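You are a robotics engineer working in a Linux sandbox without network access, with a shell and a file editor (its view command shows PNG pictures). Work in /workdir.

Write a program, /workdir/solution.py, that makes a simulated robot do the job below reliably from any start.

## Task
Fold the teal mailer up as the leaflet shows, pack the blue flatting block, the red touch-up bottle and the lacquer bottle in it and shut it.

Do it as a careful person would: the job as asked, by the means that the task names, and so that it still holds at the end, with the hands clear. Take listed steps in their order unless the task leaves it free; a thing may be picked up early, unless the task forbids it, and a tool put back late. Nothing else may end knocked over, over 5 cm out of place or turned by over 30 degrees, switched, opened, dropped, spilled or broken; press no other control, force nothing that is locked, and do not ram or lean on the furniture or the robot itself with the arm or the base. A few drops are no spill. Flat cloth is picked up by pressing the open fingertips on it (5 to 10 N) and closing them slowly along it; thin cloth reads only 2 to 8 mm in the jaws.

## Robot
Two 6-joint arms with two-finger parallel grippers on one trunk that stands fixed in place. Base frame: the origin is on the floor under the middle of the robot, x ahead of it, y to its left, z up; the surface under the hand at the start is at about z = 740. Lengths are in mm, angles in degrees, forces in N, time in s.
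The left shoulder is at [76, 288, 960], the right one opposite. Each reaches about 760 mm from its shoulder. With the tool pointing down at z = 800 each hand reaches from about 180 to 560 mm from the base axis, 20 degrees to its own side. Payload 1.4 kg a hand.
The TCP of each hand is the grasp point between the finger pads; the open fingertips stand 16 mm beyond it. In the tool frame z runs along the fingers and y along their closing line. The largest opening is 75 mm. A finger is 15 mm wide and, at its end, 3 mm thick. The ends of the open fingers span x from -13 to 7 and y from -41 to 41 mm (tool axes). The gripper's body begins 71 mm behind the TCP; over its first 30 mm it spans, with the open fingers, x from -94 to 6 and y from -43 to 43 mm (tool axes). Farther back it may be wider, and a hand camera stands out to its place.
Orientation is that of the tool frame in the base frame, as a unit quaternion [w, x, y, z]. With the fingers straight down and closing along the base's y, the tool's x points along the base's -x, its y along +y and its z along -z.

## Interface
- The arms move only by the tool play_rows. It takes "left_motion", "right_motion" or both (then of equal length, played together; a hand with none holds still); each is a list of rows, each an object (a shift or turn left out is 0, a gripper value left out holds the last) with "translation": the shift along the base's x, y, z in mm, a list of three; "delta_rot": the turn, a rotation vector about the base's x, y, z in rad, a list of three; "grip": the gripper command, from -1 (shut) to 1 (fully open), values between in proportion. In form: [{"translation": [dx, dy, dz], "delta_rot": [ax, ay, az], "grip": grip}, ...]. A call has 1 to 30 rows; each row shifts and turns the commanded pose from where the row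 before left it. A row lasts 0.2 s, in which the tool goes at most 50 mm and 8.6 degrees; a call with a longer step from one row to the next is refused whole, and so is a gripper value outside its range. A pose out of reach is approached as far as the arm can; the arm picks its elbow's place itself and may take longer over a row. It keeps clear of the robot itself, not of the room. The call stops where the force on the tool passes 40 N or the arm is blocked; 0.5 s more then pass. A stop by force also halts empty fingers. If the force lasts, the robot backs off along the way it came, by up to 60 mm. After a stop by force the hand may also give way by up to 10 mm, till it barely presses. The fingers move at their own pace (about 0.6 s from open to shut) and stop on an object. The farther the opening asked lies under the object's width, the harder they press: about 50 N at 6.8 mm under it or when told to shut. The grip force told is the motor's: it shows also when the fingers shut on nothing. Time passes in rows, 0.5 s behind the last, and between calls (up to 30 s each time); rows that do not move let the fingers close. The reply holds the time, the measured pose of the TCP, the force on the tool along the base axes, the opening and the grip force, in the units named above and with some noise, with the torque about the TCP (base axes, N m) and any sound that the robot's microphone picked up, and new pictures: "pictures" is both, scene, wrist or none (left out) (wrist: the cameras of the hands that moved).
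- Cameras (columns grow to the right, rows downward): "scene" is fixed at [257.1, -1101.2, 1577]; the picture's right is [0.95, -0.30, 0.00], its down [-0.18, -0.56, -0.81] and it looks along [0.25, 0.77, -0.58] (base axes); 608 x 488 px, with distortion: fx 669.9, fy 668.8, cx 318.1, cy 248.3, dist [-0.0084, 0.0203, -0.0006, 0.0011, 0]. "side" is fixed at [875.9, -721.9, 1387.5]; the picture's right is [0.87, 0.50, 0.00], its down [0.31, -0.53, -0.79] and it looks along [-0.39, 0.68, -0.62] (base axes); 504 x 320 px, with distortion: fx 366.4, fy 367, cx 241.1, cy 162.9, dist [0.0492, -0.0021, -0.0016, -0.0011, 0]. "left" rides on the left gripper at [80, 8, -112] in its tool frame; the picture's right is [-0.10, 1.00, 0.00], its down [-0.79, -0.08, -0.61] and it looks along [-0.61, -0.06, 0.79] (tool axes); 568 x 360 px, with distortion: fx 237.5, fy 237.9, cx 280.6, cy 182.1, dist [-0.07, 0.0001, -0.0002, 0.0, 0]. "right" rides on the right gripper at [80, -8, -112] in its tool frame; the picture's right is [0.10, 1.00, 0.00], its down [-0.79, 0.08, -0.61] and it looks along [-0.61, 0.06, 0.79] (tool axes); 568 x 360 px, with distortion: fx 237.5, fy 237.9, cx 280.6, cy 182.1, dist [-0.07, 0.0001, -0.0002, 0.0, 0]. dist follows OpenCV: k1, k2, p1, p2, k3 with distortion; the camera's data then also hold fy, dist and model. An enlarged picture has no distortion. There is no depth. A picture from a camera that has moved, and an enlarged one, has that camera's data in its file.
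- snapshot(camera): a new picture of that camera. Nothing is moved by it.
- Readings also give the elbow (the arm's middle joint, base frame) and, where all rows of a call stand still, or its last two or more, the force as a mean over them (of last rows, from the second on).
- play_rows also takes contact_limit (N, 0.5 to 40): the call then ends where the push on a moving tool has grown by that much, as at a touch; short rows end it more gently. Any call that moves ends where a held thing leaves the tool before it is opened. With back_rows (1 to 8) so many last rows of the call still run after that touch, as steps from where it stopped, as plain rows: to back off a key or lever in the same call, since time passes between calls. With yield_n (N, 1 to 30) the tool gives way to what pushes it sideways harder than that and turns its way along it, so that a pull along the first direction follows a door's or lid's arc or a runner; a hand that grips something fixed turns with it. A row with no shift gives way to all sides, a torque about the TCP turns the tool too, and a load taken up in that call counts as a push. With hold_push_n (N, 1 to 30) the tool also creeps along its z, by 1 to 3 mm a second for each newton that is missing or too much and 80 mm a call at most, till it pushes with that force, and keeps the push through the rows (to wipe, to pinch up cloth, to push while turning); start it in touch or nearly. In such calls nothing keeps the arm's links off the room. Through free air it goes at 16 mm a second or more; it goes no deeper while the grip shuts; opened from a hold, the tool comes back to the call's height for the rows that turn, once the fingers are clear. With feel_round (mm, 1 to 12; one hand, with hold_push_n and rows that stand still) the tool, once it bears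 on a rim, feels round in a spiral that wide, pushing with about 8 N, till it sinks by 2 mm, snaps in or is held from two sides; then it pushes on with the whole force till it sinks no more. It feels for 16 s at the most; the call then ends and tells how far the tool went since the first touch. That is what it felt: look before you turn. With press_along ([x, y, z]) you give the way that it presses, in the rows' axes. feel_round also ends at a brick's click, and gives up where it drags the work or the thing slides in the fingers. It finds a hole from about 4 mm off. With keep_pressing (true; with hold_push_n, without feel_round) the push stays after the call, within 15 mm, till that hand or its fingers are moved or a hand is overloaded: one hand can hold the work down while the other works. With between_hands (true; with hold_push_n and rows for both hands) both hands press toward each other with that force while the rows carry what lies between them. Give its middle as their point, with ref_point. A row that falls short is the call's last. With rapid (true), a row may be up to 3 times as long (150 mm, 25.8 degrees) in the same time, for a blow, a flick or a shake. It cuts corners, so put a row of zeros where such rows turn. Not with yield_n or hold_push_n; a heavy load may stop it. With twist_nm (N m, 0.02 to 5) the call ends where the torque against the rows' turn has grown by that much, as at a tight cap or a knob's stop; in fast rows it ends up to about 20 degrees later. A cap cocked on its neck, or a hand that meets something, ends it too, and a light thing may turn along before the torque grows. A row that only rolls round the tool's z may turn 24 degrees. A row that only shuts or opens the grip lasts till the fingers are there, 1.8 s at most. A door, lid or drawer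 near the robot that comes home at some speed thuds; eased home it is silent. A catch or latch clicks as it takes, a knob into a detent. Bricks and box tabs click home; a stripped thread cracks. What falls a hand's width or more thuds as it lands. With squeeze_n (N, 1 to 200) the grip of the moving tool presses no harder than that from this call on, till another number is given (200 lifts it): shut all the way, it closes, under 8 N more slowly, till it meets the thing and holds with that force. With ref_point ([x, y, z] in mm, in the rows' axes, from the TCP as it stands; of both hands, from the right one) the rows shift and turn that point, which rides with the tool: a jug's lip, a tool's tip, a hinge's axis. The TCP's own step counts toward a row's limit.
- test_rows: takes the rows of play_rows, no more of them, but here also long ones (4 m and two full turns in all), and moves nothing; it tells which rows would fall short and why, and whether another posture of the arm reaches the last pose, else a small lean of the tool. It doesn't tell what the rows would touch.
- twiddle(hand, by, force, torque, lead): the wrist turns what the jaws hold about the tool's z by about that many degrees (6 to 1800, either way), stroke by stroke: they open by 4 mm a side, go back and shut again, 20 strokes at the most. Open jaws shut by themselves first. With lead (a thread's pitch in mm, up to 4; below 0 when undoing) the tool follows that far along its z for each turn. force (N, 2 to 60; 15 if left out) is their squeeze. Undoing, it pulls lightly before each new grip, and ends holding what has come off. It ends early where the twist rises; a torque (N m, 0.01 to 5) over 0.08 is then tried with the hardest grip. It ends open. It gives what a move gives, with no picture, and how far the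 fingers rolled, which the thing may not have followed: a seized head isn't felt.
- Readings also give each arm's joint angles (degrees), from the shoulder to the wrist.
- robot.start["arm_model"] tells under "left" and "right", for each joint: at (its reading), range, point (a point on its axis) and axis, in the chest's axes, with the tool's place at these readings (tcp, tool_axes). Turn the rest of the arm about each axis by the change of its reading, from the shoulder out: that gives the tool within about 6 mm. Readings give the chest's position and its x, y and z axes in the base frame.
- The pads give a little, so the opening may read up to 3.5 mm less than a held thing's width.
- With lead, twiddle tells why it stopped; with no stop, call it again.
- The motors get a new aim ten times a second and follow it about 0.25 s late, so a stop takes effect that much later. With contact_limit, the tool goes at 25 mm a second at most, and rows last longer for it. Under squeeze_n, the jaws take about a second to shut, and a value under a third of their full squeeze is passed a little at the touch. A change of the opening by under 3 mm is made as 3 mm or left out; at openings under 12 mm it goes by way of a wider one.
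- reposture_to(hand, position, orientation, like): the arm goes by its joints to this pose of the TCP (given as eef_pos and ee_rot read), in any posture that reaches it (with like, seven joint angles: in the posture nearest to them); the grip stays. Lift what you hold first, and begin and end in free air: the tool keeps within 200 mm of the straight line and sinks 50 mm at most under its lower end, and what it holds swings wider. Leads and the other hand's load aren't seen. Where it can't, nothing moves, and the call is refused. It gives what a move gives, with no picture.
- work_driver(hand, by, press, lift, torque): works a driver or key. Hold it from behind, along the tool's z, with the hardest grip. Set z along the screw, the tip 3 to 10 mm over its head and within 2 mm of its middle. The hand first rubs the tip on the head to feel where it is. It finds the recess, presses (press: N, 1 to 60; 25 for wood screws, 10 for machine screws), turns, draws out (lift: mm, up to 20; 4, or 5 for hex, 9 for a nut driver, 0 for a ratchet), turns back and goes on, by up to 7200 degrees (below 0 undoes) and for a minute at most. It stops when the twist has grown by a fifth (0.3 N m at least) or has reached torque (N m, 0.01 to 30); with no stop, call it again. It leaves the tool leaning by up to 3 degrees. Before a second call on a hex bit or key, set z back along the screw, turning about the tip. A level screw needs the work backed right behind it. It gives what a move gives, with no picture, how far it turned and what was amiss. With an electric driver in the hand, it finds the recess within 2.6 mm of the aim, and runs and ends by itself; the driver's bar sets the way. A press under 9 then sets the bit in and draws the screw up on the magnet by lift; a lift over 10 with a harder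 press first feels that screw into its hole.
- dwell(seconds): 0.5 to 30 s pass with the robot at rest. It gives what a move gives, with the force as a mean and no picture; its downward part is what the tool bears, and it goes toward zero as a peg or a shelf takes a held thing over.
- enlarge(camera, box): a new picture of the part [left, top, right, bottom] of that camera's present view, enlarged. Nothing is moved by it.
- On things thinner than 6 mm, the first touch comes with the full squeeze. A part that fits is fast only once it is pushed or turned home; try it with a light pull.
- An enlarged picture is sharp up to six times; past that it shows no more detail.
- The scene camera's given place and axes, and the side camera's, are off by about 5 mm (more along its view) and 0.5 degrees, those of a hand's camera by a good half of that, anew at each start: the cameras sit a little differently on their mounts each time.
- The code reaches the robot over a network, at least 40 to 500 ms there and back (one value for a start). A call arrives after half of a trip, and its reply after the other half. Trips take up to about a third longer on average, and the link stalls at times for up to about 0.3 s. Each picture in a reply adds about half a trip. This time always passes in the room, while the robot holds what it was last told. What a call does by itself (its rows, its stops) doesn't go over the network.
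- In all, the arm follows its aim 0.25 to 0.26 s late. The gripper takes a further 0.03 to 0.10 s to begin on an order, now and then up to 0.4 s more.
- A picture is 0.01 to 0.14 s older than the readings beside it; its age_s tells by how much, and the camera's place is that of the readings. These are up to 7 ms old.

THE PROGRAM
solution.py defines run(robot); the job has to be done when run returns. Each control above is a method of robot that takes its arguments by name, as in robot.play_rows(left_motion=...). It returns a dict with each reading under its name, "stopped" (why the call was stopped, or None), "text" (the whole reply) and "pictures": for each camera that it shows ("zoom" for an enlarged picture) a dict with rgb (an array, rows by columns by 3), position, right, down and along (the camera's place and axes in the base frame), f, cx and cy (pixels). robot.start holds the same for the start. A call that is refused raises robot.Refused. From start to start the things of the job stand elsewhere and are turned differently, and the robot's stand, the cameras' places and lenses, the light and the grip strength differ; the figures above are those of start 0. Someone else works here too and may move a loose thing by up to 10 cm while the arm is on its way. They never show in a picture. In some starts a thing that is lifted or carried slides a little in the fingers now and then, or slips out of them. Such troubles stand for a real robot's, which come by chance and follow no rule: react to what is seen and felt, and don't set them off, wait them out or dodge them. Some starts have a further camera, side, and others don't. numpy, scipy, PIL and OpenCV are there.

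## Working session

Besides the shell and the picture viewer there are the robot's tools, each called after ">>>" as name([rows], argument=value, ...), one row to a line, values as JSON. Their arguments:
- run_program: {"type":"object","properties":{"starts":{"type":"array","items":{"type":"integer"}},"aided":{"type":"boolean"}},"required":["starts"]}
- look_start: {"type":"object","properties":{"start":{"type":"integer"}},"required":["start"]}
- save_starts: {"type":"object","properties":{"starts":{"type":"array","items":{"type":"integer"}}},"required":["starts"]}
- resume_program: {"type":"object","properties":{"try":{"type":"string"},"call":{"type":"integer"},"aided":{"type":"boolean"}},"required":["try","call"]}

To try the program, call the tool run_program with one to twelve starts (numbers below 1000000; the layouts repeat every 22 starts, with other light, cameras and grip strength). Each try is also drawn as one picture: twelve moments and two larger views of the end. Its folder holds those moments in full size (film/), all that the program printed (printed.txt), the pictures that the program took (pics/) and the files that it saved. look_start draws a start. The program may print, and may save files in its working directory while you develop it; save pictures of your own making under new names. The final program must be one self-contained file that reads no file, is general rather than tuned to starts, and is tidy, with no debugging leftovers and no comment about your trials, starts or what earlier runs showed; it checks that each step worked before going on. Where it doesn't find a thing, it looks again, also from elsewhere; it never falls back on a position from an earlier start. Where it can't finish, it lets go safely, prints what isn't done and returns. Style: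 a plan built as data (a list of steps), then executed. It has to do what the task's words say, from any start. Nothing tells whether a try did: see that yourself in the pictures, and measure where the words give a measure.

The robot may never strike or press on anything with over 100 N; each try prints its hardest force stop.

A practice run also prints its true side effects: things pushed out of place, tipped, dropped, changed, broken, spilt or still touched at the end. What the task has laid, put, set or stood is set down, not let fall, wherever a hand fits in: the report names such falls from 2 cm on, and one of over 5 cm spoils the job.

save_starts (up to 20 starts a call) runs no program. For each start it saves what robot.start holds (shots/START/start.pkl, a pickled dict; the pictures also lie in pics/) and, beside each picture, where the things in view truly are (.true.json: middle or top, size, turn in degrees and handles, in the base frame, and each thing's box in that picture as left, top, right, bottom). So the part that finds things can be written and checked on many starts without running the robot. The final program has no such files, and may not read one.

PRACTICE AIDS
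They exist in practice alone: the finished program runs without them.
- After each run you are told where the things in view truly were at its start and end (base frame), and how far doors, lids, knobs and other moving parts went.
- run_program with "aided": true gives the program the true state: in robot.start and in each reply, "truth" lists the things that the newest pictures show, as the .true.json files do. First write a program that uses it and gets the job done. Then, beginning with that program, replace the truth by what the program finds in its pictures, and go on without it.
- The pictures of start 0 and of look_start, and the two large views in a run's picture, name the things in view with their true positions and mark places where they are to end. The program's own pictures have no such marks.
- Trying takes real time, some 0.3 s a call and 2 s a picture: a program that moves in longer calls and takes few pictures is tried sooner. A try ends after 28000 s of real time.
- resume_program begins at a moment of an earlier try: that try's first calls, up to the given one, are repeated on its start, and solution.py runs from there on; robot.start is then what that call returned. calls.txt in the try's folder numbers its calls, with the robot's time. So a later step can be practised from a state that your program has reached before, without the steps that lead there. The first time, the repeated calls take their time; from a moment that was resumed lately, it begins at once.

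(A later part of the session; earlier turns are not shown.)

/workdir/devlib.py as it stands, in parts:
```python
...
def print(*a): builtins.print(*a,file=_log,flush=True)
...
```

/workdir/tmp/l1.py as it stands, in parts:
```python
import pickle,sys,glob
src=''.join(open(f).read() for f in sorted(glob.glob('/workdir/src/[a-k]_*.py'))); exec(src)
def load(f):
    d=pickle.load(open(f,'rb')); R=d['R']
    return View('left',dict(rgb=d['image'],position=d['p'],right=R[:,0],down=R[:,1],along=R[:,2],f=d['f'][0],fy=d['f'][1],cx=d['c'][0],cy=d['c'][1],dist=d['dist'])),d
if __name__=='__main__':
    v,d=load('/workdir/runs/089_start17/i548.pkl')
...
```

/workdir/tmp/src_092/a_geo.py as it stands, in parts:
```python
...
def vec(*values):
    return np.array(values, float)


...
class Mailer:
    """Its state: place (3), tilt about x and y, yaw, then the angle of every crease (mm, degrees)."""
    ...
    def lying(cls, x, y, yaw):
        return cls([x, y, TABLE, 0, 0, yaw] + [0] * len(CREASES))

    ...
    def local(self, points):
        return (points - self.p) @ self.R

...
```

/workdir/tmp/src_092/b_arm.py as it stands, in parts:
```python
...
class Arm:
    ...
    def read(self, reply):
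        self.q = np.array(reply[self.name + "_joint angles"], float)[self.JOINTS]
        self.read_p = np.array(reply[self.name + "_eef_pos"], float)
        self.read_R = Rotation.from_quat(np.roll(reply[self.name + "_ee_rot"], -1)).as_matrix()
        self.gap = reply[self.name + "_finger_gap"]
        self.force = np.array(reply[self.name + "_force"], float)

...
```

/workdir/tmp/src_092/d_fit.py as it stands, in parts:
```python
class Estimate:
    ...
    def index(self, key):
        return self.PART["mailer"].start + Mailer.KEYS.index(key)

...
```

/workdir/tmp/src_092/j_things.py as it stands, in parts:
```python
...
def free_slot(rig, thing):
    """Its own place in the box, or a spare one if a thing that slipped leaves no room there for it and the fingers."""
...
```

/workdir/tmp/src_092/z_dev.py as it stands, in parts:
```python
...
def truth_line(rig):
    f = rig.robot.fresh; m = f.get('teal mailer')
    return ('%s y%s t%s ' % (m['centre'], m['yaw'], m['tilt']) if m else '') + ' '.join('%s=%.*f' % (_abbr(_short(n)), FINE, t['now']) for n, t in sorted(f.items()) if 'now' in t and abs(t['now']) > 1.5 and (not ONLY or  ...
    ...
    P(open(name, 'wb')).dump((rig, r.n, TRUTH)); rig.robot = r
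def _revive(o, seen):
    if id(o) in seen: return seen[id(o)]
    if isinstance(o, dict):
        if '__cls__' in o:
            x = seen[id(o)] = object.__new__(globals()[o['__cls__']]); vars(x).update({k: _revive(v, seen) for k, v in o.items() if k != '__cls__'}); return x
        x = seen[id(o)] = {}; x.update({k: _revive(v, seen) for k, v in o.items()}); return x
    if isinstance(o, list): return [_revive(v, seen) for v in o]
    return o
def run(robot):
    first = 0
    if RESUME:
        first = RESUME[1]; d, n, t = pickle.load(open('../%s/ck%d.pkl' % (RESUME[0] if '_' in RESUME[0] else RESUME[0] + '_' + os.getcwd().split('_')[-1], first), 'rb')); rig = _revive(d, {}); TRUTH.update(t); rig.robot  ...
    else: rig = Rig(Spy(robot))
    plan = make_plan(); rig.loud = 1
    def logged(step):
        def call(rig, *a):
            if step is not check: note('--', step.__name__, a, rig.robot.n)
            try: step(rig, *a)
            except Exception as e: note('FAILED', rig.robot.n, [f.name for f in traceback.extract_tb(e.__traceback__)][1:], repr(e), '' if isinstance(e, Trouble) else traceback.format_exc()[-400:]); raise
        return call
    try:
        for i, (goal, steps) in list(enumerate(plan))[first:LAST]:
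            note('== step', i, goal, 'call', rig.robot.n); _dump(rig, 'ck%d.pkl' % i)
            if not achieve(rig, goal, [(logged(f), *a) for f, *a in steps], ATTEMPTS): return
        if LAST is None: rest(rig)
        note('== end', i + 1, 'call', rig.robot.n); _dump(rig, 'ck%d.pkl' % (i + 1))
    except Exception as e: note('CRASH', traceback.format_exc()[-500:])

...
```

```bash
cd /workdir; cat src/g_walls.py
```

```text
PINCH_U, PINCH_HEIGHT, PINCH_LEAN = -50, 27, 30


def pinch(rig, hand, closing=(), what="card"):
    """Shut the fingers, on the way through some poses, and check that they hold one thickness of card."""
    arm = rig.arms[hand]
    rig.play({hand: rig.line(hand, closing, 6) + [closing[-1] if closing else arm.aim] * 4}, {hand: 0})
    note("pinch", arm.gap)
    if not 1 < arm.gap < 5:
        raise Trouble(f"the {hand} hand missed the {what}")


def draw_back(rig, hand, by=60):
    rig.shift(hand, -by * rig.arms[hand].aim[1][:, 2], step=15)


def lift_blank(rig):
    """Pressing on the overhang tips the blank up, so that the right hand gets a finger under the end of a side wall."""
    m, left = rig.mailer, rig.arms["left"]
    spot = m.at(-45, -105, CARD)
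    R = at_the_edge(spot[0])
    side = tool(leaning(-m.u, 62), UP, -m.v)

    def under(u, gap, height=7):
        return tip_at(m.at(u, 12, height), side, lower_tip(side, gap))

    rig.move("right", under(250, 44, 70), under(240, 44, 15), gap=44)
    press_on(rig, "left", vec(rig.edge + 14, spot[1], spot[2]), R, 5)
    level = left.tip()[2]
    rig.move("left", tip_at(vec(rig.edge + 14, spot[1], level + 14), R), tip_at(vec(*spot[:2], level + 14), R), push=NO_PUSH, step=12)
    settle(rig, "left", spot, (1, 1, 0))
    rig.shift("left", -14 * UP, step=4)
    settle(rig, "left", vec(0, 0, level - 0.3 * (rig.edge - left.tip()[0])), (0, 0, 1), within=1.2, tries=5, step=3)
    note("seesaw", level, left.tip(), rig.edge, left.force)
    rig.move("right", under(236, 44), step=5)
    settle(rig, "right", m.at(236, 12, 7), offset=lower_tip(side, 44))
    rig.move("right", under(195, 44), step=8)
    pinch(rig, "right", [under(195, 3, 10)], "side wall")
    rig.shift("left", -14 * R[:, 2], step=5)
    draw_back(rig, "left", 110)
    rest(rig, "left")
    to = Mailer.lying(min(425, rig.edge + 182), 0, -95)
    pitch = turn(-to.u, 18)
    R = to.R @ m.R.T @ side
    rig.move("right", tip_at(to.at(190, 12, 22), R), tip_at(to.at(190, 12, 40), pitch @ R), step=15, swing=4)
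    rig.known.suppose({"x": (to["x"], 8), "y": (0, 8), "z": (TABLE + 22, 8), "tilt x": (-15 * to.u[0], 4), "tilt y": (15, 4), "yaw": (to["yaw"], 4),
                       "back": (8, 4), "lid": (7, 4), "right outer": (8, 5), "right top": (10, 5), "right inner": (10, 5),
                       "left outer": (0, 4), "front": (0, 2)})
    rig.move("left", watching(left, to.at(-20, -40, 30), 300, 20, 60))
    rig.look("left", "scene", tries=40)


def wall_pose(m, crease, wall):
    """The pose that pinches the front wall, given a point on its crease and its angle from the bench."""
    level = unit([*m.v[:2], 0])
    up = unit(np.cross(np.cross(m.u, -level * cos(wall) + UP * sin(wall)), m.u))
    return tip_at(crease + PINCH_HEIGHT * up, tool(-up * cos(PINCH_LEAN) + m.u * sin(PINCH_LEAN), np.cross(up, m.u), -m.u))


def take_front(rig):
    m = rig.mailer
    tip = m.on("front", PINCH_U, -49 - PINCH_HEIGHT)
    R = wall_pose(m, tip, 47)[1]
    rig.move("left", tip_at(tip - 60 * R[:, 2] + 40 * UP, R), tip_at(tip - 60 * R[:, 2], R), gap=64)
    rig.move("left", tip_at(tip, R), step=12)
    pinch(rig, "left", what="front wall")
    rig.grip("right", 40)
    draw_back(rig, "right", 28)
    rig.move("right", tip_at(m.on("right inner", 245, 12) + 110 * UP, tool(leaning(-m.u, 35), m.v + UP, -m.u)))


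def swung(m, floor, wall, lift=0):
    """The pose that holds the front wall, with the floor raised about the back crease. Both angles from the bench."""
    return wall_pose(m, m.at(PINCH_U, 49 - 98 * cos(floor), CARD / 2 + 98 * sin(floor) + lift), wall)


def work_place(rig):
    """Where the box is made: on the bench, and within both hands' reach up to the top of its lid."""
    beyond = max(0, rig.edge - 324)
    return Mailer.lying(394 + beyond, -8 - beyond, -91)


def fold_back(rig):
    """Crease the back wall: it stays on the bench while the floor is swung over it by the front wall."""
    m, arm = Mailer.lying(342, -5, -77), rig.arms["left"]
    rig.move("left", swung(m, 22, 55), step=15, swing=4)
    press_on(rig, "right", m.at(50, 180, CARD), tool(leaning(-m.u + 0.2 * m.v, 35), m.v, -m.u), 14)
    peek(rig, "scene", half=300)
    for floor, wall in ((40, 58), (65, 72), (90, 88), (120, 104)):
        along = -m.v * cos(floor) + UP * sin(floor)
        rig.move("left", swung(m, floor, wall), step=9, swing=5, push=3 * np.cross(along, m.u) - 2.5 * along)
    peek(rig, "scene", "right", half=300)
    rig.move("left", swung(m, 100, 92, 2), swung(m, 80, 78, 2), swung(m, 65, 66, 2), step=12, push=NO_PUSH)
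    lift_off(rig, "right", 20)
    rig.shift("right", 110 * m.u + 15 * m.v + 110 * UP)
    rest(rig, "right")
    m = work_place(rig)
    rig.move("left", swung(m, 45, 50, 18), swung(m, 15, 45, 8), swung(m, 0, 55), swung(m, 0, 104), step=15)
    rig.move("left", swung(m, 0, 54), step=15)
    rig.grip("left", 24)
    draw_back(rig, "left", 70)
    rig.known.suppose({key: (0, 0) for key in Mailer.KEYS})
    rig.known.suppose({"x": (m["x"], 8), "y": (m["y"], 8), "z": (TABLE, 0), "yaw": (m["yaw"], 3), "front": (48, 8), "back": (55, 8), "lid": (0, 4)})
    survey(rig)


def survey(rig, *hands, tries=30):
    """Draw the hands back to where their cameras see the whole mailer, and look."""
    hands = hands or HANDS
    poses = {hand: watching(rig.arms[hand], rig.mailer.at(-45 * OUTWARD[hand], 0, 45), 330, 5, 15, 19) for hand in hands}
    rig.play({hand: rig.line(hand, [pose]) for hand, pose in poses.items()})
    for hand in hands:
        rig.recover(hand)
    rig.look(*hands, "scene", tries=tries)


def check(rig, crease, least, most):
    if not least < rig.mailer[crease] < most:
        raise Trouble(f"the {crease} stands at {rig.mailer[crease]:.0f} degrees")
    rig.known.expect(crease, None, min(3, rig.known.spread(crease)))


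def moved(rig, by=5, **creases):
    """The mailer may have slid, and these creases, unless locked, are thought to rest at (angle, spread)."""
    rig.known.loosen(["x", "y"], by)
    rig.known.loosen(["yaw"], by / 2)
    guesses = {key.replace("_", " "): guess for key, guess in creases.items()}
    rig.known.suppose({key: guess for key, guess in guesses.items() if key not in rig.locked})


def fold_front(rig):
    """Push the front wall well past upright, so that it springs back to about upright.

    The right hand goes on holding the floor down, since the lid's weight could now tip the blank over.
    """
    m = rig.mailer

    def along(angle):
        return UP * sin(angle) - m.v * cos(angle)

    def against(angle, radius=47):
        point = m.at(-5, -49, CARD / 2) + radius * along(angle) - 4 * along(angle + 90)
        return tip_at(point, tool(leaning(m.v + 0.3 * m.u, np.interp(angle, (70, 148), (35, 50))), m.v, -m.u))

    first = m["front"]
    if first > 74 or m["back"] > 65:
        return
    start = against(first - 27, 62)
    press_on(rig, "right", m.at(50, 26, CARD), tool(leaning(-m.u, 40), m.v, m.u), 20, hover=90)
    rig.move("left", (start[0] + 70 * UP - 30 * m.u, start[1]), start, gap=0)
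    rig.move("left", against(first - 5), step=8)
    sweep(rig, "left", against, lambda angle: along(angle + 90), np.linspace(first + 18, 143, 6), 4, 20)
    note(m.local(rig.arms["left"].tip()), rig.arms["left"].force, m.local(rig.arms["right"].tip())), peek(rig, "scene")
    rig.wait(25)
    rig.move("left", against(135), against(110), against(80), against(55, 70), step=12, push=NO_PUSH)
    rig.shift("left", 90 * UP - 70 * m.u)
    moved(rig, 3, front=(82, 6))


def press_back(rig):
    """Draw the standing lid forward and press on the back wall, so that it is bent well past upright too."""
    m, arm = rig.mailer, rig.arms["right"]

    def behind(angle, radius=None, off=6):
        radius = radius or np.interp(angle, (120, 135, 148), (135, 100, 58))
        return steepest(arm, m.at(15, 49 + radius * cos(angle) + off * sin(angle), radius * sin(angle) - off * cos(angle)))

    first = m["back"] + m["lid"] * 2 / 3
    press_on(rig, "left", m.at(-178, 10, CARD), tool(leaning(m.u, 40), m.v, -m.u), 12)
    if arm.push.any():
        lift_off(rig, "right", 100)
    rig.move("right", behind(100, 255), behind(80, 255), behind(first, 250, 25), gap=0)
    rig.move("right", behind(first, 240, 45), behind(first, 180, 45), step=15)
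    rig.move("right", *[behind(angle, 180, 25) for angle in np.arange(first + 10, 80, 12)], behind(90, 180), behind(105, 165), behind(120), step=12)
    sweep(rig, "right", behind, lambda angle: -UP, (132, 142, 149, 153), 4, 20)
    note(m.local(arm.tip()), m.local(behind(153)[0] + behind(153)[1] @ TIP), arm.force), peek(rig, "scene", "left")
    rig.wait(25)
    rig.move("right", behind(135, 75), behind(120), behind(105, 165), behind(90, 185), behind(78, 190, 35), step=10, push=NO_PUSH)
    rig.move("right", behind(78, 250, 25))
    lift_off(rig, "left", 100)
    moved(rig, 3, back=(86, 6), lid=(0, 5))
    rig.move("right", behind(115, 260))
    survey(rig)


def hold_pose(m, hand):
    """The pose that pinches the upright front wall from the hand's own side, its wrist well out of the other's way."""
    inward = m.u * OUTWARD[hand]
    return tip_at(m.at(-26 * OUTWARD[hand], -49, 37), tool(leaning(inward, 47), m.v, -inward))


def hold_front(rig, hand):
    """Pinch the front wall and bear down on it. A box that has strayed is drawn back to its place."""
    if rig.holder == hand:
        return
    let_go(rig)
    m, place = rig.mailer, work_place(rig)
    p, R = hold_pose(m, hand)
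    out = -m.v * 35 * cos(m["front"])
    rig.move(hand, (p + out + 75 * UP, R), gap=40, squeeze_n=200)
    rig.move(hand, (p + out, R), step=12)
    settle(rig, hand, p + out, offset=np.zeros(3))
    pinch(rig, hand, [(p, R)], "front wall")
    rig.holder = hand
    strayed = np.linalg.norm(m.p - place.p) > 20 or abs(wrap(m["yaw"] - place["yaw"])) > 9
    if strayed:
        rig.move(hand, hold_pose(place, hand), step=6, swing=2)
        rig.known.suppose({key: (place[key], 5) for key in ("x", "y", "yaw")})
    rig.bear(hand, -10 * UP)
    moved(rig, 3, front=(90, 2))
    if strayed:
        survey(rig, OTHER[hand])


def let_go(rig):
    hand, rig.holder = rig.holder, None
    if hand:
        rig.bear(hand, NO_PUSH, 3)
        rig.grip(hand, 36)
        rig.shift(hand, 75 * UP, step=15)
        moved(rig, 2, front=(None, 4))
        survey(rig)


def fold_ear(rig, hand, wall):
    """Push an ear well past square. One that already stands square enough, or behind a raised wall, is left alone."""
    m, name, s, t = rig.mailer, f"{hand} {wall} ear", -OUTWARD[hand], 1 if wall == "back" else -1
    if m[name] > 81 or m[f"{hand} outer"] > 25:
        return
    hinge, arm = m.at(82.4 * s, t * (49 + 20 * cos(m[wall])), 15), rig.arms[hand]

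    def along(angle):
        return s * m.u * cos(angle) - t * m.v * sin(angle)

    def against(angle, radius=33, off=4):
        R = tool(leaning(-s * m.u + m.v * (wall == "back") * angle / 450, 40), m.v, UP) @ turn(UP, -22 * s)
        return tip_at(hinge + radius * along(angle) - off * along(angle + 90), R)

    p, R = against(0, 33, 24)
    rig.move(hand, (p + 70 * s * m.u + 110 * UP - 90 * m.v * (wall == "back"), R), (p + 60 * s * m.u + 15 * UP, R), gap=0)
    rig.move(hand, (p, R), step=15)
    settle(rig, hand, p, offset=np.zeros(3), within=3)
    sweep(rig, hand, against, lambda angle: along(angle + 90), np.linspace(25, 152 if m[name] < 50 else 160, 6), 2, 16)
    note(m.local(arm.tip()), m.local(against(145)[0] + against(145)[1] @ TIP), m.local(rig.arms[OTHER[hand]].tip())), peek(rig, hand)
    rig.wait(15)
    rig.move(hand, against(120), against(90), against(55, 36), step=10, push=NO_PUSH)
    rig.shift(hand, 60 * s * m.u + 60 * UP)
    moved(rig, 3, **{name: (88, 10), wall: (None, 4)})
    survey(rig, hand)
```

```bash
cd /workdir; cat > tmp/l4.py <<'E'
import pickle,glob,os
src=''.join(open(f).read() for f in sorted(glob.glob('/workdir/src/[a-k]_*.py'))); exec(src)
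z=open('/workdir/src/z_dev.py').read(); exec(z[z.index('def _revive'):z.index('def run(')])
np.set_printoptions(precision=1,suppress=True,linewidth=200)
def note(*a): pass
def ck(run,i):
    d,n,t=pickle.load(open('/workdir/runs/%s/ck%d.pkl'%(run,i),'rb')); return _revive(d,{}),t
if __name__=='__main__':
  for r in sorted(glob.glob('/workdir/runs/092_*')):
    r=os.path.basename(r); rig,t=ck(r,14); m=rig.mailer
    tm=t['teal mailer']; M=Mailer.lying(*tm['centre'][:2],tm['yaw'])
    print(r,[m.local(x.p)[:2] for x in rig.things[:2]],'true',[M.local(vec(*t[x.name]['centre']))[:2] for x in rig.things[:2]],free_slot(rig,rig.things[2]))
E
python tmp/l4.py; awk '/== step 14/,/== step 15/' runs/092_start37/log.txt | cut -c1-200|head -20;  awk '/== step 18/,0' runs/092_start32/log.txt | cut -c1-330 | sed 's/front=[0-9]* back=[0-9]* //; s/LFE=90 LBE=90//;s/LO=90 LT=90 LI=90 RFE=90 RBE=90//;s/RO=90 RT=90 RI=90//'
```

```text
092_start25 [array([33.4, -6.7]), array([-35.8,  15.1])] true [array([29.7, -2.4]), array([-37.2,  17.4])] (0, -12, 21)
092_start28 [array([31.3, -7.1]), array([-35.4,  16.2])] true [array([31.3, -0.2]), array([-32.8,  21.2])] (0, -12, 21)
092_start29 [array([34.7, -4.3]), array([-33.,  15.])] true [array([32. , -1.4]), array([-36.1,  15.8])] (0, -12, 21)
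092_start31 [array([32.7, -3.3]), array([-33.7,  17.2])] true [array([31.4, -0.6]), array([-34.3,  21.4])] (-44, -12, 21)
092_start32 [array([ 31. , -12.4]), array([-37.6,  11.6])] true [array([33.5, -1.9]), array([-36.7,  19.7])] (0, 22, 39)
092_start33 [array([ 34.6, -10.6]), array([-38.,  16.])] true [array([32.4,  0.6]), array([-35.4,  22.2])] (0, -12, 21)
092_start34 [array([33. , -2.7]), array([-35.7,  16.3])] true [array([31.3, -2.8]), array([-33.5,  20.7])] (0, -12, 21)
092_start35 [array([32.1, -6.5]), array([-35.8,  13.1])] true [array([27.8, -2.7]), array([-34.2,  17.9])] (0, -12, 21)
092_start36 [array([35. , -7.7]), array([-35.9,  18.3])] true [array([32.9,  2.9]), array([-36.3,  24.9])] (-44, -12, 21)
092_start37 [array([32.1, -6.5]), array([-36.2,  16.8])] true [array([29., -5.]), array([-35.3,  14.2])] (0, -12, 21)
092_start38 [array([32.2, -1.3]), array([-36.1,  15.3])] true [array([32.6, -0.4]), array([-38.3,  21.7])] (0, -12, 21)
092_start41 [array([36.1, -5.9]), array([-33.2,  16.7])] true [array([32.1, -0.8]), array([-36.3,  17.5])] (0, -12, 21)
== step 14 pack the lacquer bottle call 532
-- pack [cream] 532
spot cream left 0.58 [405.8 443.1 760. ] 0.00 True T[419, 426, 760] y176.0 t0
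! moved 540 lacquer [419.0 426.0 760.0] [418.0 430.0 760.0] 0
gap 30.8 [407.6 444. 752.7] 22.4 21 13.9
! moved 541 lacquer [418.0 430.0 760.0] [395.0 -14.0 834.0] 0
! moved 543 lacquer [398.0 -16.0 834.0] [397.0 -14.0 783.0] 0
! moved 548 blue fl [405.0 -47.0 753.0] [422.0 -65.0 753.0] 0
! moved 548 red tou [431.0 17.0 763.0] [445.0 4.0 763.0] 0
! moved 548 lacquer [401.0 -17.0 782.0] [418.0 -32.0 779.0] 29
! moved 549 blue fl [422.0 -65.0 753.0] [413.0 -58.0 753.0] 0
! moved 549 red tou [445.0 4.0 763.0] [441.0 8.0 763.0] 0
! moved 549 lacquer [418.0 -32.0 779.0] [403.0 4.0 759.0] 90
peek 550 [423.0, -25.0, 741.0] y-102.0 t0 back=89 front=90 LBE=89 LFE=89 LI=90 LO=90 LT=90 RFE=89 RI=85 RT=94
T[403, 4, 759] y170.0 t90 T[423, -25, 741] y-102.0 t0
look 554 [0.69 0.11] [ 415.5 -15.4 740. -0. -0. -101.7] front=90 back=90 LFE=90 LBE=90 LO=90 LT=90 LI=90 RFE=90 RBE=90 RO=90 RT=90 RI=90 | true [423.0, -25.0, 741.0] y-102.0 t0 back=89 front=90 LBE=89
== step 15 fold the left wing in call 554
== step 18 shut the lid call 662
-- tuck_in [] 662
[-10.3 52.3 31.2]
look 669 [0.72 0.77] [399.5 -4.4 740. 0. 0. -92.3] tuck=46  LW=93  RW=88  | true [394.0, -6.0, 741.0] y-92.0 t0 back=90 front=90 LBE=89 LFE=89 LI=89 LW=93 LO=90 LT=90 RBE=89 RI=88
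lag [-0.2 -0.7 -4.2] [-0.4 -0.1 0. ] 59.2 58.9
peek 673 [394.0, -6.0, 741.0] y-92.0 t0 back=90 front=90 LBE=89 LFE=89 LI=89 LW=93 LO=90 LT=90 RBE=89 tuck=46
lag [-0.8 -3.5 0.2] [-0.4 -0.1 0. ] 65.0 63.9
peek 675 [394.0, -6.0, 741.0] y-92.0 t0 back=91 LBE=89 LFE=89 LI=89 LW=93 LO=90 LT=90 lid=9 RBE=89 RW=90 tuck=56
lag [ 0.2 -0.8 -4.5] [-0.9 -2.2 0.1] 65.0 65.5
peek 677 [394.0, -6.0, 741.0] y-92.0 t0 back=91 LBE=89 LFE=89 LI=89 LW=93 LO=90 LT=90 lid=12 RBE=89 RW=90 tuck=68
lag [ 0.4 3.9 -1.5] [-0.8 -2.7 -2.6] 65.0 63.8
peek 679 [394.0, -6.0, 741.0] y-92.0 t0 back=91 LBE=89 LFE=89 LI=89 LW=93 LO=90 LT=90 lid=14 RBE=89 RW=90 tuck=86
lag [ 0.8 0.2 -1.7] [-0.5 -0.3 -3.5] 53.4 53.1
peek 681 [394.0, -6.0, 741.0] y-92.0 t0 back=91 LBE=89 LFE=89 LI=89 LW=93 LO=90 LT=90 lid=15 RW=90 RT=92 tuck=96
lag [-0.3 1.6 5.1] [-0.1 -0.2 -4.5] 48.0 49.4
peek 683 [391.0, -6.0, 741.0] y-92.0 t0 back=91 LBE=89 LFE=89 LI=89 LW=93 LO=90 LT=90 lid=24 RW=90 RT=92 tuck=113
lag [-0.5 0.3 1.5] [-0.2 0.8 -1.4] 44.2 45.3
peek 685 [391.0, -6.0, 741.0] y-93.0 t0 back=91 front=90 LBE=89 LI=89 LW=93 LO=90 LT=90 lid=29 RW=90 RT=92 tuck=122
lag [ 0.1 -0.5 0.4] [-0.6 1. -0.5] 40.6 41.0
peek 687 [390.0, -6.0, 741.0] y-93.0 t0 back=91 front=90 LBE=89 LI=89 LW=93 LO=90 LT=90 lid=32 RW=90 RT=92 tuck=131
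look 689 [0.36 0.28] [395. -4.9 740. 0. 0. -94.1] lid=33 tuck=128  LW=93  RW=88  | true [390.0, -6.0, 741.0] y-93.0 t0 back=91 front=90 LBE=89 LI=89 LW=93 LO=90 LT=90 lid=32 RW=90 RT=92 tuck=131
lag [-0.3 -0.8 -0.8] [-0.7 0.2 -0.7] [ 35.6 18.2 141.4 -34. 62.9 -53.8]
peek 691 [390.0, -7.0, 741.0] y-93.0 t0 back=91 front=90 LBE=89 LI=89 LW=93 LO=90 LT=90 lid=42 RW=90 RT=92 tuck=132
lag [-0.7 -0.3 0.3] [-1.1 -0. -0.5] [ 39.3 23.9 148.4 -53.1 70. -58.7]
peek 693 [390.0, -7.0, 741.0] y-93.0 t0 back=91 front=90 LBE=89 LI=89 LW=93 LO=90 LT=90 lid=54 RW=90 RT=92 tuck=132
look 695 [0.09 0.36] [395.1 -5.1 740. 0. 0. -93. ] lid=57 tuck=128  LW=93  RW=88  | true [390.0, -7.0, 741.0] y-93.0 t0 back=91 front=90 LBE=89 LI=89 LW=93 LO=90 LT=90 lid=54 RW=90 RT=92 tuck=132
lag [-1.2 -2.5 2.9] [-1.1 -0. -0.5] 46.1 45.7
peek 697 [387.0, -7.0, 741.0] y-93.0 t0 back=91 front=90 LBE=89 LI=89 LW=93 LO=90 LT=90 lid=67 RW=90 RT=92 tuck=112
lag [-2.3 -3. 3.1] [-1.8 -1.5 1.2] 62.7 61.7
peek 699 [386.0, -7.0, 741.0] y-93.0 t0 back=91 front=90 LBE=89 LI=89 LW=93 LO=90 LT=90 lid=78 RW=90 RT=92 tuck=100
lag [-0.2 -2.8 -0.6] [-3.2 -3.4 3.1] 62.7 61.1
peek 701 [386.0, -7.0, 741.0] y-93.0 t0 back=91 front=90 LBE=89 LI=89 LW=93 LO=90 LT=90 lid=83 RW=90 RT=92 tuck=96
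look 708 [0.59 0.57 0.52] [391.8 -5.3 740. 0. 0. -93. ] lid=85 tuck=90  LW=90  RW=90  | true [386.0, -7.0, 741.0] y-93.0 t0 LFE=89 LI=89 LW=93 LO=90 LT=90 lid=81 RFE=89 RI=88 RW=90 RO=90 RT=92 tuck=98
-- press_lid [] 708
[ 0.4 -28.3 65.2] [ 0.9 1. 12.6]
peek 715 [386.0, -7.0, 741.0] y-93.0 t0 back=91 front=89 LFE=89 LI=89 LW=93 LT=90 lid=92 RFE=89 RI=88 RW=90 RT=92 tuck=88
look 722 [0.61 0.68 0.55] [391.9 -5.7 740. 0. 0. -93.1] lid=84 tuck=90  LW=90  RW=90  | true [386.0, -7.0, 741.0] y-93.0 t0 LFE=89 LI=89 LW=93 LO=90 LT=90 lid=91 RBE=89 RFE=89 RI=88 RW=90 RO=90 RT=92
FAILED 722 [check] Trouble('the lid stands at 84 degrees') 
look 732 [0.58 0.61 0.55] [391.7 -5.5 740. 0. 0. -93. ] lid=86 tuck=89  LW=90  RW=90  | true [386.0, -7.0, 741.0] y-93.0 t0 LFE=89 LI=89 LW=93 LO=90 LT=90 lid=91 RBE=89 RFE=89 RI=88 RW=90 RO=90 RT=92
-- tuck_in [] 732
-- press_lid [] 732
[ 2.1 -31.6 65.1] [ 0.4 -0.8 12.5]
peek 739 [386.0, -7.0, 741.0] y-93.0 t0 back=91 front=89 LFE=89 LI=89 LW=93 LT=90 lid=92 RFE=89 RI=88 RW=90 RT=92 tuck=88
look 746 [0.56 0.68 0.49] [391.9 -5.7 740. 0. 0. -93.2] lid=90 tuck=90  LW=90  RW=90  | true [386.0, -7.0, 741.0] y-93.0 t0 LFE=89 LI=89 LW=93 LO=90 LT=90 lid=91 RBE=89 RFE=89 RI=88 RW=90 RO=90 RT=92
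== end 19 call 747
```

```bash
cd /workdir; cat src/f_steps.py
```

```text
# ---------------------------------------------------------------- steps
AHEAD = vec(1, 0, 0)
TOWARD_ROBOT = -AHEAD
NO_PUSH = np.zeros(3)
OVERHANG = 36


def rest_pose(hand):
    return vec(290, 330 * OUTWARD[hand], 960), tool(-UP, vec(0, 1, 0), TOWARD_ROBOT)


def reaching(arm, point, tilt, roll=0):
    """Fingers leaning away from the arm's base, the camera on the near side unless rolled."""
    out = unit([*(point - arm.base)[:2], 0])
    return tool(leaning(out, tilt), np.cross(UP, out), -out - UP) @ turn(UP, roll * OUTWARD[arm.name])


def steepest(arm, point, roll=0):
    """Fingertips at a point, leaning no more than the reach asks for."""
    for tilt in range(0, 61, 4):
        pose = tip_at(point, reaching(arm, point, tilt, roll))
        if arm.inverse(*pose)[1] > 12:
            return pose
    raise Trouble(f"the {arm.name} hand cannot reach {point.round()}")


def watching(arm, target, distance, tilt, roll, clear=0):
    """A pose from which the hand's camera looks at a target, tipped up by some degrees to keep the fingers clear of it."""
    R = reaching(arm, target, tilt + clear, roll)
    return target - R @ (vec(80, 0, -112) + distance * vec(-sin(38 - clear), 0, cos(38 - clear))), R


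def rest(rig, *hands):
    hands = hands or HANDS
    paths = {}
    for hand in hands:
        p, R = rig.arms[hand].aim
        paths[hand] = rig.line(hand, [(vec(p[0], p[1], max(p[2], 880)), R), rest_pose(hand)])
    rig.play(paths)
    for hand in hands:
        rig.recover(hand)


def find_blank(rig):
    """Look from the resting place, and from others if the blank is not seen well enough from there."""
    rest(rig)
    for x, y in [(None, None)] + LOOKOUTS:
        views = [rig.picture(hand) if x is None else look_out(rig, hand, x, max(y, 200)) for hand in HANDS]
        m, share = match_blank(views + [rig.picture("scene")])
        note("blank", m.state[[0, 1, 5]], share, truth_of("teal mailer"))
        if share > 0.65:
            rig.known.suppose({"x": (m["x"], 15), "y": (m["y"], 15), "z": (TABLE, 0), "yaw": (m["yaw"], 3)})
            rig.look("scene", tries=40)
            return
    raise Trouble("the blank is nowhere to be seen")


def calibrate(rig):
    """Look at the flat blank from several sides, which tells how the arms' readings are off."""
    first = rig.edge is None
    rig.known.doubt_cameras()
    moved(rig, 10)
    rest(rig)
    rig.look("scene")
    for hand in HANDS:
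        arm, count, shares = rig.arms[hand], 0, []
        rest(rig, OTHER[hand])
        for tilt, roll in ((0, 0), (20, 0), (15, 70), (35, 60), (15, -60)):
            for distance in (260, 320, 380, 440):
                p, R = watching(arm, rig.mailer.at(0, 40), distance, tilt, roll)
                if p[2] > TABLE + 85 and arm.inverse(p, R)[1] > 8:
                    rig.move(hand, (p, R), gap=75)
                    if first and count < 3:
                        rig.known.fit_fingertips(rig.picture(hand))
                    rig.look(hand, tries=80 if first and count < 3 else 0)
                    shares.append(rig.shares[0])
                    count += 1
                    break
        note(hand, shares, rig.mailer.state[[0, 1, 5]], truth_of("teal mailer"))
    rest(rig)
    rig.look("scene")
    note("scene", rig.shares, rig.known.x[36:42], rig.known.x[:6], rig.known.x[18:24])
    rig.known.trust_cameras()


def edge_profile(view, xs):
    """For each x, along how much of that line the picture shows the bench beginning."""
    pixels = view.project(bench_grid(np.r_[xs[0] - vec(3, 2, 1), xs, xs[-1] + vec(1, 2, 3)], np.arange(-380, 500, 4)))
    colour = np.log(view.sample(view.image, pixels) + 15)
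    usable = view.shows(pixels) & (view.sample(cv2.dilate(view.teal, np.ones((5, 5))), pixels) < 0.04)
    usable = usable[:, 6:] & usable[:, :-6] & (view.sample(view.colours["bench"], pixels)[:, 6:] > 0.5)
    change = cv2.blur(colour[:, 6:] - colour[:, :-6], (1, 7))
    change = np.linalg.norm(change, axis=2) + 2 * np.abs(change[..., 0] - change[..., 2])
    return np.convolve((change / (change + 0.3) * ramp(change, 0.08, 0.2) * usable).mean(0), np.ones(5) / 5, "same")


def at_the_edge(x, upright=228):
    """The left hand's orientation for pressing down near the bench's edge: it leans away from the robot's stand."""
    return tool(leaning(TOWARD_ROBOT, np.clip((upright - x) / 1.8, 0, 33)), AHEAD, vec(0, 1, 0))


def feel_bench(rig, x):
    """Whether the left fingertips meet the bench so far out. None if they cannot get there."""
    point = max((vec(x, y, TABLE) for y in (90, 20, 160)),
                key=lambda point: min(150, *(np.linalg.norm(thing.p - point) for thing in rig.things)))
    R = at_the_edge(x, 260)
    reached = rig.move("left", tip_at(point + 90 * UP, R), tip_at(point + 12 * UP, R), gap=0, step=25)
    if reached:
        settle(rig, "left", point, (1, 1, 0))
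        reached = rig.shift("left", -30 * UP, step=4)
    depth = TABLE - rig.arms["left"].tip()[2]
    note("feel", x, depth, reached, rig.arms["left"].tip(), rig.arms["left"].force)
    rig.move("left", tip_at(point + 90 * UP, R), step=15)
    rig.recover("left")
    return bool(depth < 8) if reached else None


def guess_bench_edge(rig):
    """The bench's front edge is a line that three cameras agree on, with bench to be felt beyond it and none before it."""
    xs = np.arange(170, min(400, rig.mailer.at(0, BALANCE.imag)[0]))
    profiles = [edge_profile(rig.picture(name), xs) for name in ("scene", *HANDS)]
    agreed = sum(np.sqrt(np.convolve(profile, np.hanning(19), "same")) for profile in profiles)
    for _ in range(5):
        x = xs[agreed.argmax()]
        note("guess", x, agreed.max())
        if x > 218 and feel_bench(rig, x - 19):
            agreed *= xs < x - 12
        elif feel_bench(rig, x + 16) is False:
            agreed *= xs > x + 12
        else:
            return x
    raise Trouble("the edge of the bench is nowhere to be found")


def find_bench_edge(rig):
    """A look from right above the edge tells it exactly."""
    rough = rig.edge or guess_bench_edge(rig)
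    rig.move("left", (vec(rough + 30, 90, 900), tool(-UP, AHEAD, vec(0, 1, 0))), gap=75)
    near = rough + np.arange(-14, 15)
    close = edge_profile(rig.picture("left"), near)
    rig.edge = float(near[close.argmax()])
    note("edge", rig.edge, close.max(), rough)
    rest(rig, "left")


def fingertip_at(arm, point):
    """Shut fingertips at a point, leaning no more than the reach asks for."""
    tilt = np.clip((np.linalg.norm((point - arm.base)[:2]) - 450) / 4, 0, 48)
    return tip_at(point, reaching(arm, point, tilt), CORNER)


def settle(rig, hand, goal, axes=(1, 1, 1), offset=TIP, within=2.0, tries=3, step=8):
    """The soft arm stops short: ask for more till a point of the hand is at its goal."""
    for _ in range(tries):
        miss = (goal - rig.arms[hand].tip(offset)) * axes
        if np.linalg.norm(miss) < within:
            break
        rig.shift(hand, miss * min(1, 20 / np.linalg.norm(miss)), step=step)


def sweep(rig, hand, against, facing, angles, force, most=25.0):
    """Push a panel round its crease, asking for more wherever the fingertips lag behind the arc."""
    arm, extra = rig.arms[hand], np.zeros(3)
    for angle in angles:
        p, R = against(angle)
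        for _ in range(3):
            rig.move(hand, (p + extra, R), step=6, push=force * facing(angle))
            lag = p + R @ TIP - arm.tip()
            extra = np.clip(limited(extra + 0.7 * lag, most), vec(-most, -most, -6), most)
            if np.linalg.norm(lag) < (3 if angle == angles[-1] else 7):
                break


def press_on(rig, hand, point, R, force=12, gap=0, hover=60):
    rig.move(hand, tip_at(point + hover * UP, R), gap=gap)
    rig.recover(hand)
    rig.move(hand, tip_at(point + 10 * UP, R), step=20)
    rig.move(hand, tip_at(point, R), step=4)
    rig.bear(hand, -force * UP, 6)


def lift_off(rig, hand, height=80):
    p, R = rig.arms[hand].pose()
    rig.move(hand, (p + 3 * UP, R), (p + 8 * UP, R), push=NO_PUSH)
    rig.shift(hand, (height - 8) * UP)


BALANCE = 55j
HULL = np.array([s * u + 1j * v for s in (-1, 1) for u, v in ((82, -114), (126, -100), (220, -44), (220, 44), (129, 182), (60, 262))])
PUSHES = [(s * u + 1j * v, s * du + 1j * dv) for s in (-1, 1) for u, v, du, dv in (
    (45, -114, 0, 1), (126.5, -80, -1, 0), (190, -45, 0, 1), (219.5, 22, -1, 0), (219.5, -22, -1, 0), (190, 45, 0, -1),
    (129.5, 168, -1, 0), (105, 191, -0.34, -0.94), (69.4, 232, -1, 0), (25, 267, 0, -1))]


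def spin(degrees):
    return np.exp(1j * np.radians(degrees))


def off_the_blank(u, v):
    """How far points lie outside the flat blank."""
    return np.minimum.reduce([np.maximum(np.abs(u) - half, np.abs(v - middle) - depth)
                              for half, middle, depth in ((220, 0, 50), (130, 44, 158), (70, 238, 29))])


def pushed(rig, middle, yaw, steps=26):
    """What pushing on an edge would do to the flat blank, 10 mm a step. Places on the bench are complex numbers here.

    For each push and step: where the fingertip is, the blank's middle and yaw, and the hand that can do it.
    """
    lever = np.repeat([point - BALANCE for point, _ in PUSHES], 3)
    normal = np.repeat([way for _, way in PUSHES], 3)
    way = 10 * normal * np.tile(spin(vec(-20, 0, 20)), len(PUSHES))
    rate = np.degrees((np.conj(lever) * way).imag / (135 ** 2 + np.abs(lever) ** 2))
    yaws = yaw + rate[:, None] * np.arange(steps + 1)
    contact = middle + spin(yaw) * lever[:, None] + np.cumsum(spin(yaws) * way[:, None], 1) - spin(yaw) * way[:, None]
    finger = contact - 6 * spin(yaws) * normal[:, None]
    finger[:, 0] -= 18 * spin(yaw) * normal
    middles = contact - spin(yaws) * lever[:, None]
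    far = np.array([np.maximum.accumulate(np.abs(finger - complex(*rig.arms[hand].base[:2])), 1) for hand in HANDS])
    hull = middles[..., None] + spin(yaws)[..., None] * (HULL - BALANCE)
    outside = np.maximum.reduce([170 - hull.real, hull.real - rig.edge - 460, np.abs(hull.imag) - 300]).max(2).clip(0)
    worse = np.maximum.accumulate((outside - outside[:, :1]).clip(0), 1)
    possible = (far.min(0) < 620) & (np.minimum.accumulate(finger.real, 1) > rig.edge + 18)
    for thing in rig.things:
        place = complex(*thing.p[:2])
        local = (place - middles) / spin(yaws) + BALANCE
        pushed_along = (20 + thing.size[0] / 2 - off_the_blank(local.real, local.imag)).clip(0)
        worse += np.maximum.accumulate((pushed_along - pushed_along[:, :1]).clip(0), 1)
        possible &= np.minimum.accumulate(np.abs(finger - place), 1) > 60
    effort = np.where(possible, 2 * worse + 0.4 * np.arange(steps + 1) + 0.1 * (far.min(0) - 500).clip(0), np.inf)
    return finger, middles, yaws, far.argmin(0), effort


def turn_blank(rig):
    """Push the flat blank round till its front faces the robot, a little way in from the edge of the bench."""
    goal = rig.edge + 114 + 55 + 35

    def miss(middle, yaw):
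        return 2.5 * np.abs(wrap(yaw + 90)) + np.abs(middle - goal)

    for _ in range(12):
        m = rig.mailer
        middle = complex(*m.at(0, BALANCE.imag)[:2])
        if abs(wrap(m["yaw"] + 90)) < 14 and -25 < (middle - goal).real < 70 and abs(middle.imag) < 50:
            return
        finger, middles, yaws, hands, effort = pushed(rig, middle, m["yaw"])
        now = miss(middles, yaws) + effort
        choices = []
        for push in np.argsort(now[:, 2:].min(1))[:30]:
            for n in {2 + now[push, 2:].argmin(), 8, 16}:
                after = pushed(rig, middles[push, n], yaws[push, n])
                then = (miss(*after[1:3]) + after[4]).min() + effort[push, n]
                choices.append((then + 0.4 * now[push, n], push, n))
        _, push, n = min(choices)
        hand = HANDS[hands[push, n]]
        arm, path = rig.arms[hand], [vec(z.real, z.imag, TABLE) for z in finger[push, :n + 1]]
        origin = middles[push, n] - spin(yaws[push, n]) * BALANCE
        note("stroke", hand, m.local(path[0]), path[0], path[-1], vec(origin.real, origin.imag, wrap(yaws[push, n])))
        rest(rig, OTHER[hand])
        touch_down(rig, {hand: path[0]})
        rig.move(hand, *[fingertip_at(arm, point - 4 * UP) for point in path[1:]], step=15)
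        lift_off(rig, hand, 150)
        for key, value, spread in (("x", origin.real, 8 + n), ("y", origin.imag, 8 + n), ("yaw", yaws[push, n], 3 + n / 2)):
            rig.known.expect(key, value, spread)
        rig.look("left", "right", "scene", tries=60)
    raise Trouble("the blank would not turn to face the robot")


def touch_down(rig, points):
    for height, step in ((60, 35), (10, 20), (-4, 4)):
        rig.play({hand: rig.line(hand, [fingertip_at(rig.arms[hand], point + height * UP)], step)
                  for hand, point in points.items()}, dict.fromkeys(points, 0))


def overhang_front(rig):
    """Both hands push on the side walls' far edges till the front wall stands out over the edge of the bench."""
    for _ in range(3):
        m = rig.mailer
        overhang = rig.edge - m.at(-45, -114)[0]
        note("overhang", overhang, m.state[[0, 1, 5]])
        if abs(overhang - OVERHANG) < 9 and abs(wrap(m["yaw"] + 90)) < 4:
            return
        starts = {hand: m.at(-185 * OUTWARD[hand], 45 + 24) for hand in HANDS}
        ends = {hand: vec(rig.edge - OVERHANG + 4 + 114 + 45, m["y"] + 185 * OUTWARD[hand], TABLE) for hand in HANDS}
        touch_down(rig, starts)
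        level = max(min(point[0] for point in starts.values()), ends["left"][0])
        for x in (level, ends["left"][0]):
            rig.play({h: rig.line(h, [fingertip_at(rig.arms[h], vec(x + 2, ends[h][1], TABLE - 4))], 8) for h in HANDS})
        for hand in HANDS:
            settle(rig, hand, ends[hand], (1, 0, 0), vec(8, 0, 16), within=1.5)
        rig.play({h: rig.line(h, [(rig.arms[h].pose()[0] + by, rig.arms[h].aim[1]) for by in (vec(8, 0, 6), vec(-60, 0, 140))]) for h in HANDS})
        for key, value, spread in (("x", rig.edge - OVERHANG + 114, 6), ("y", m["y"], 15), ("yaw", -90, 3)):
            rig.known.expect(key, value, spread)
        rig.look("left", "right", "scene", tries=30)
    raise Trouble("the blank would not slide to the edge of the bench")


def lower_tip(R, gap):
    """The inner corner of the lower fingertip, in the tool's axes."""
    return vec(0, -np.sign(R[2, 1]) * gap / 2, 16)
```

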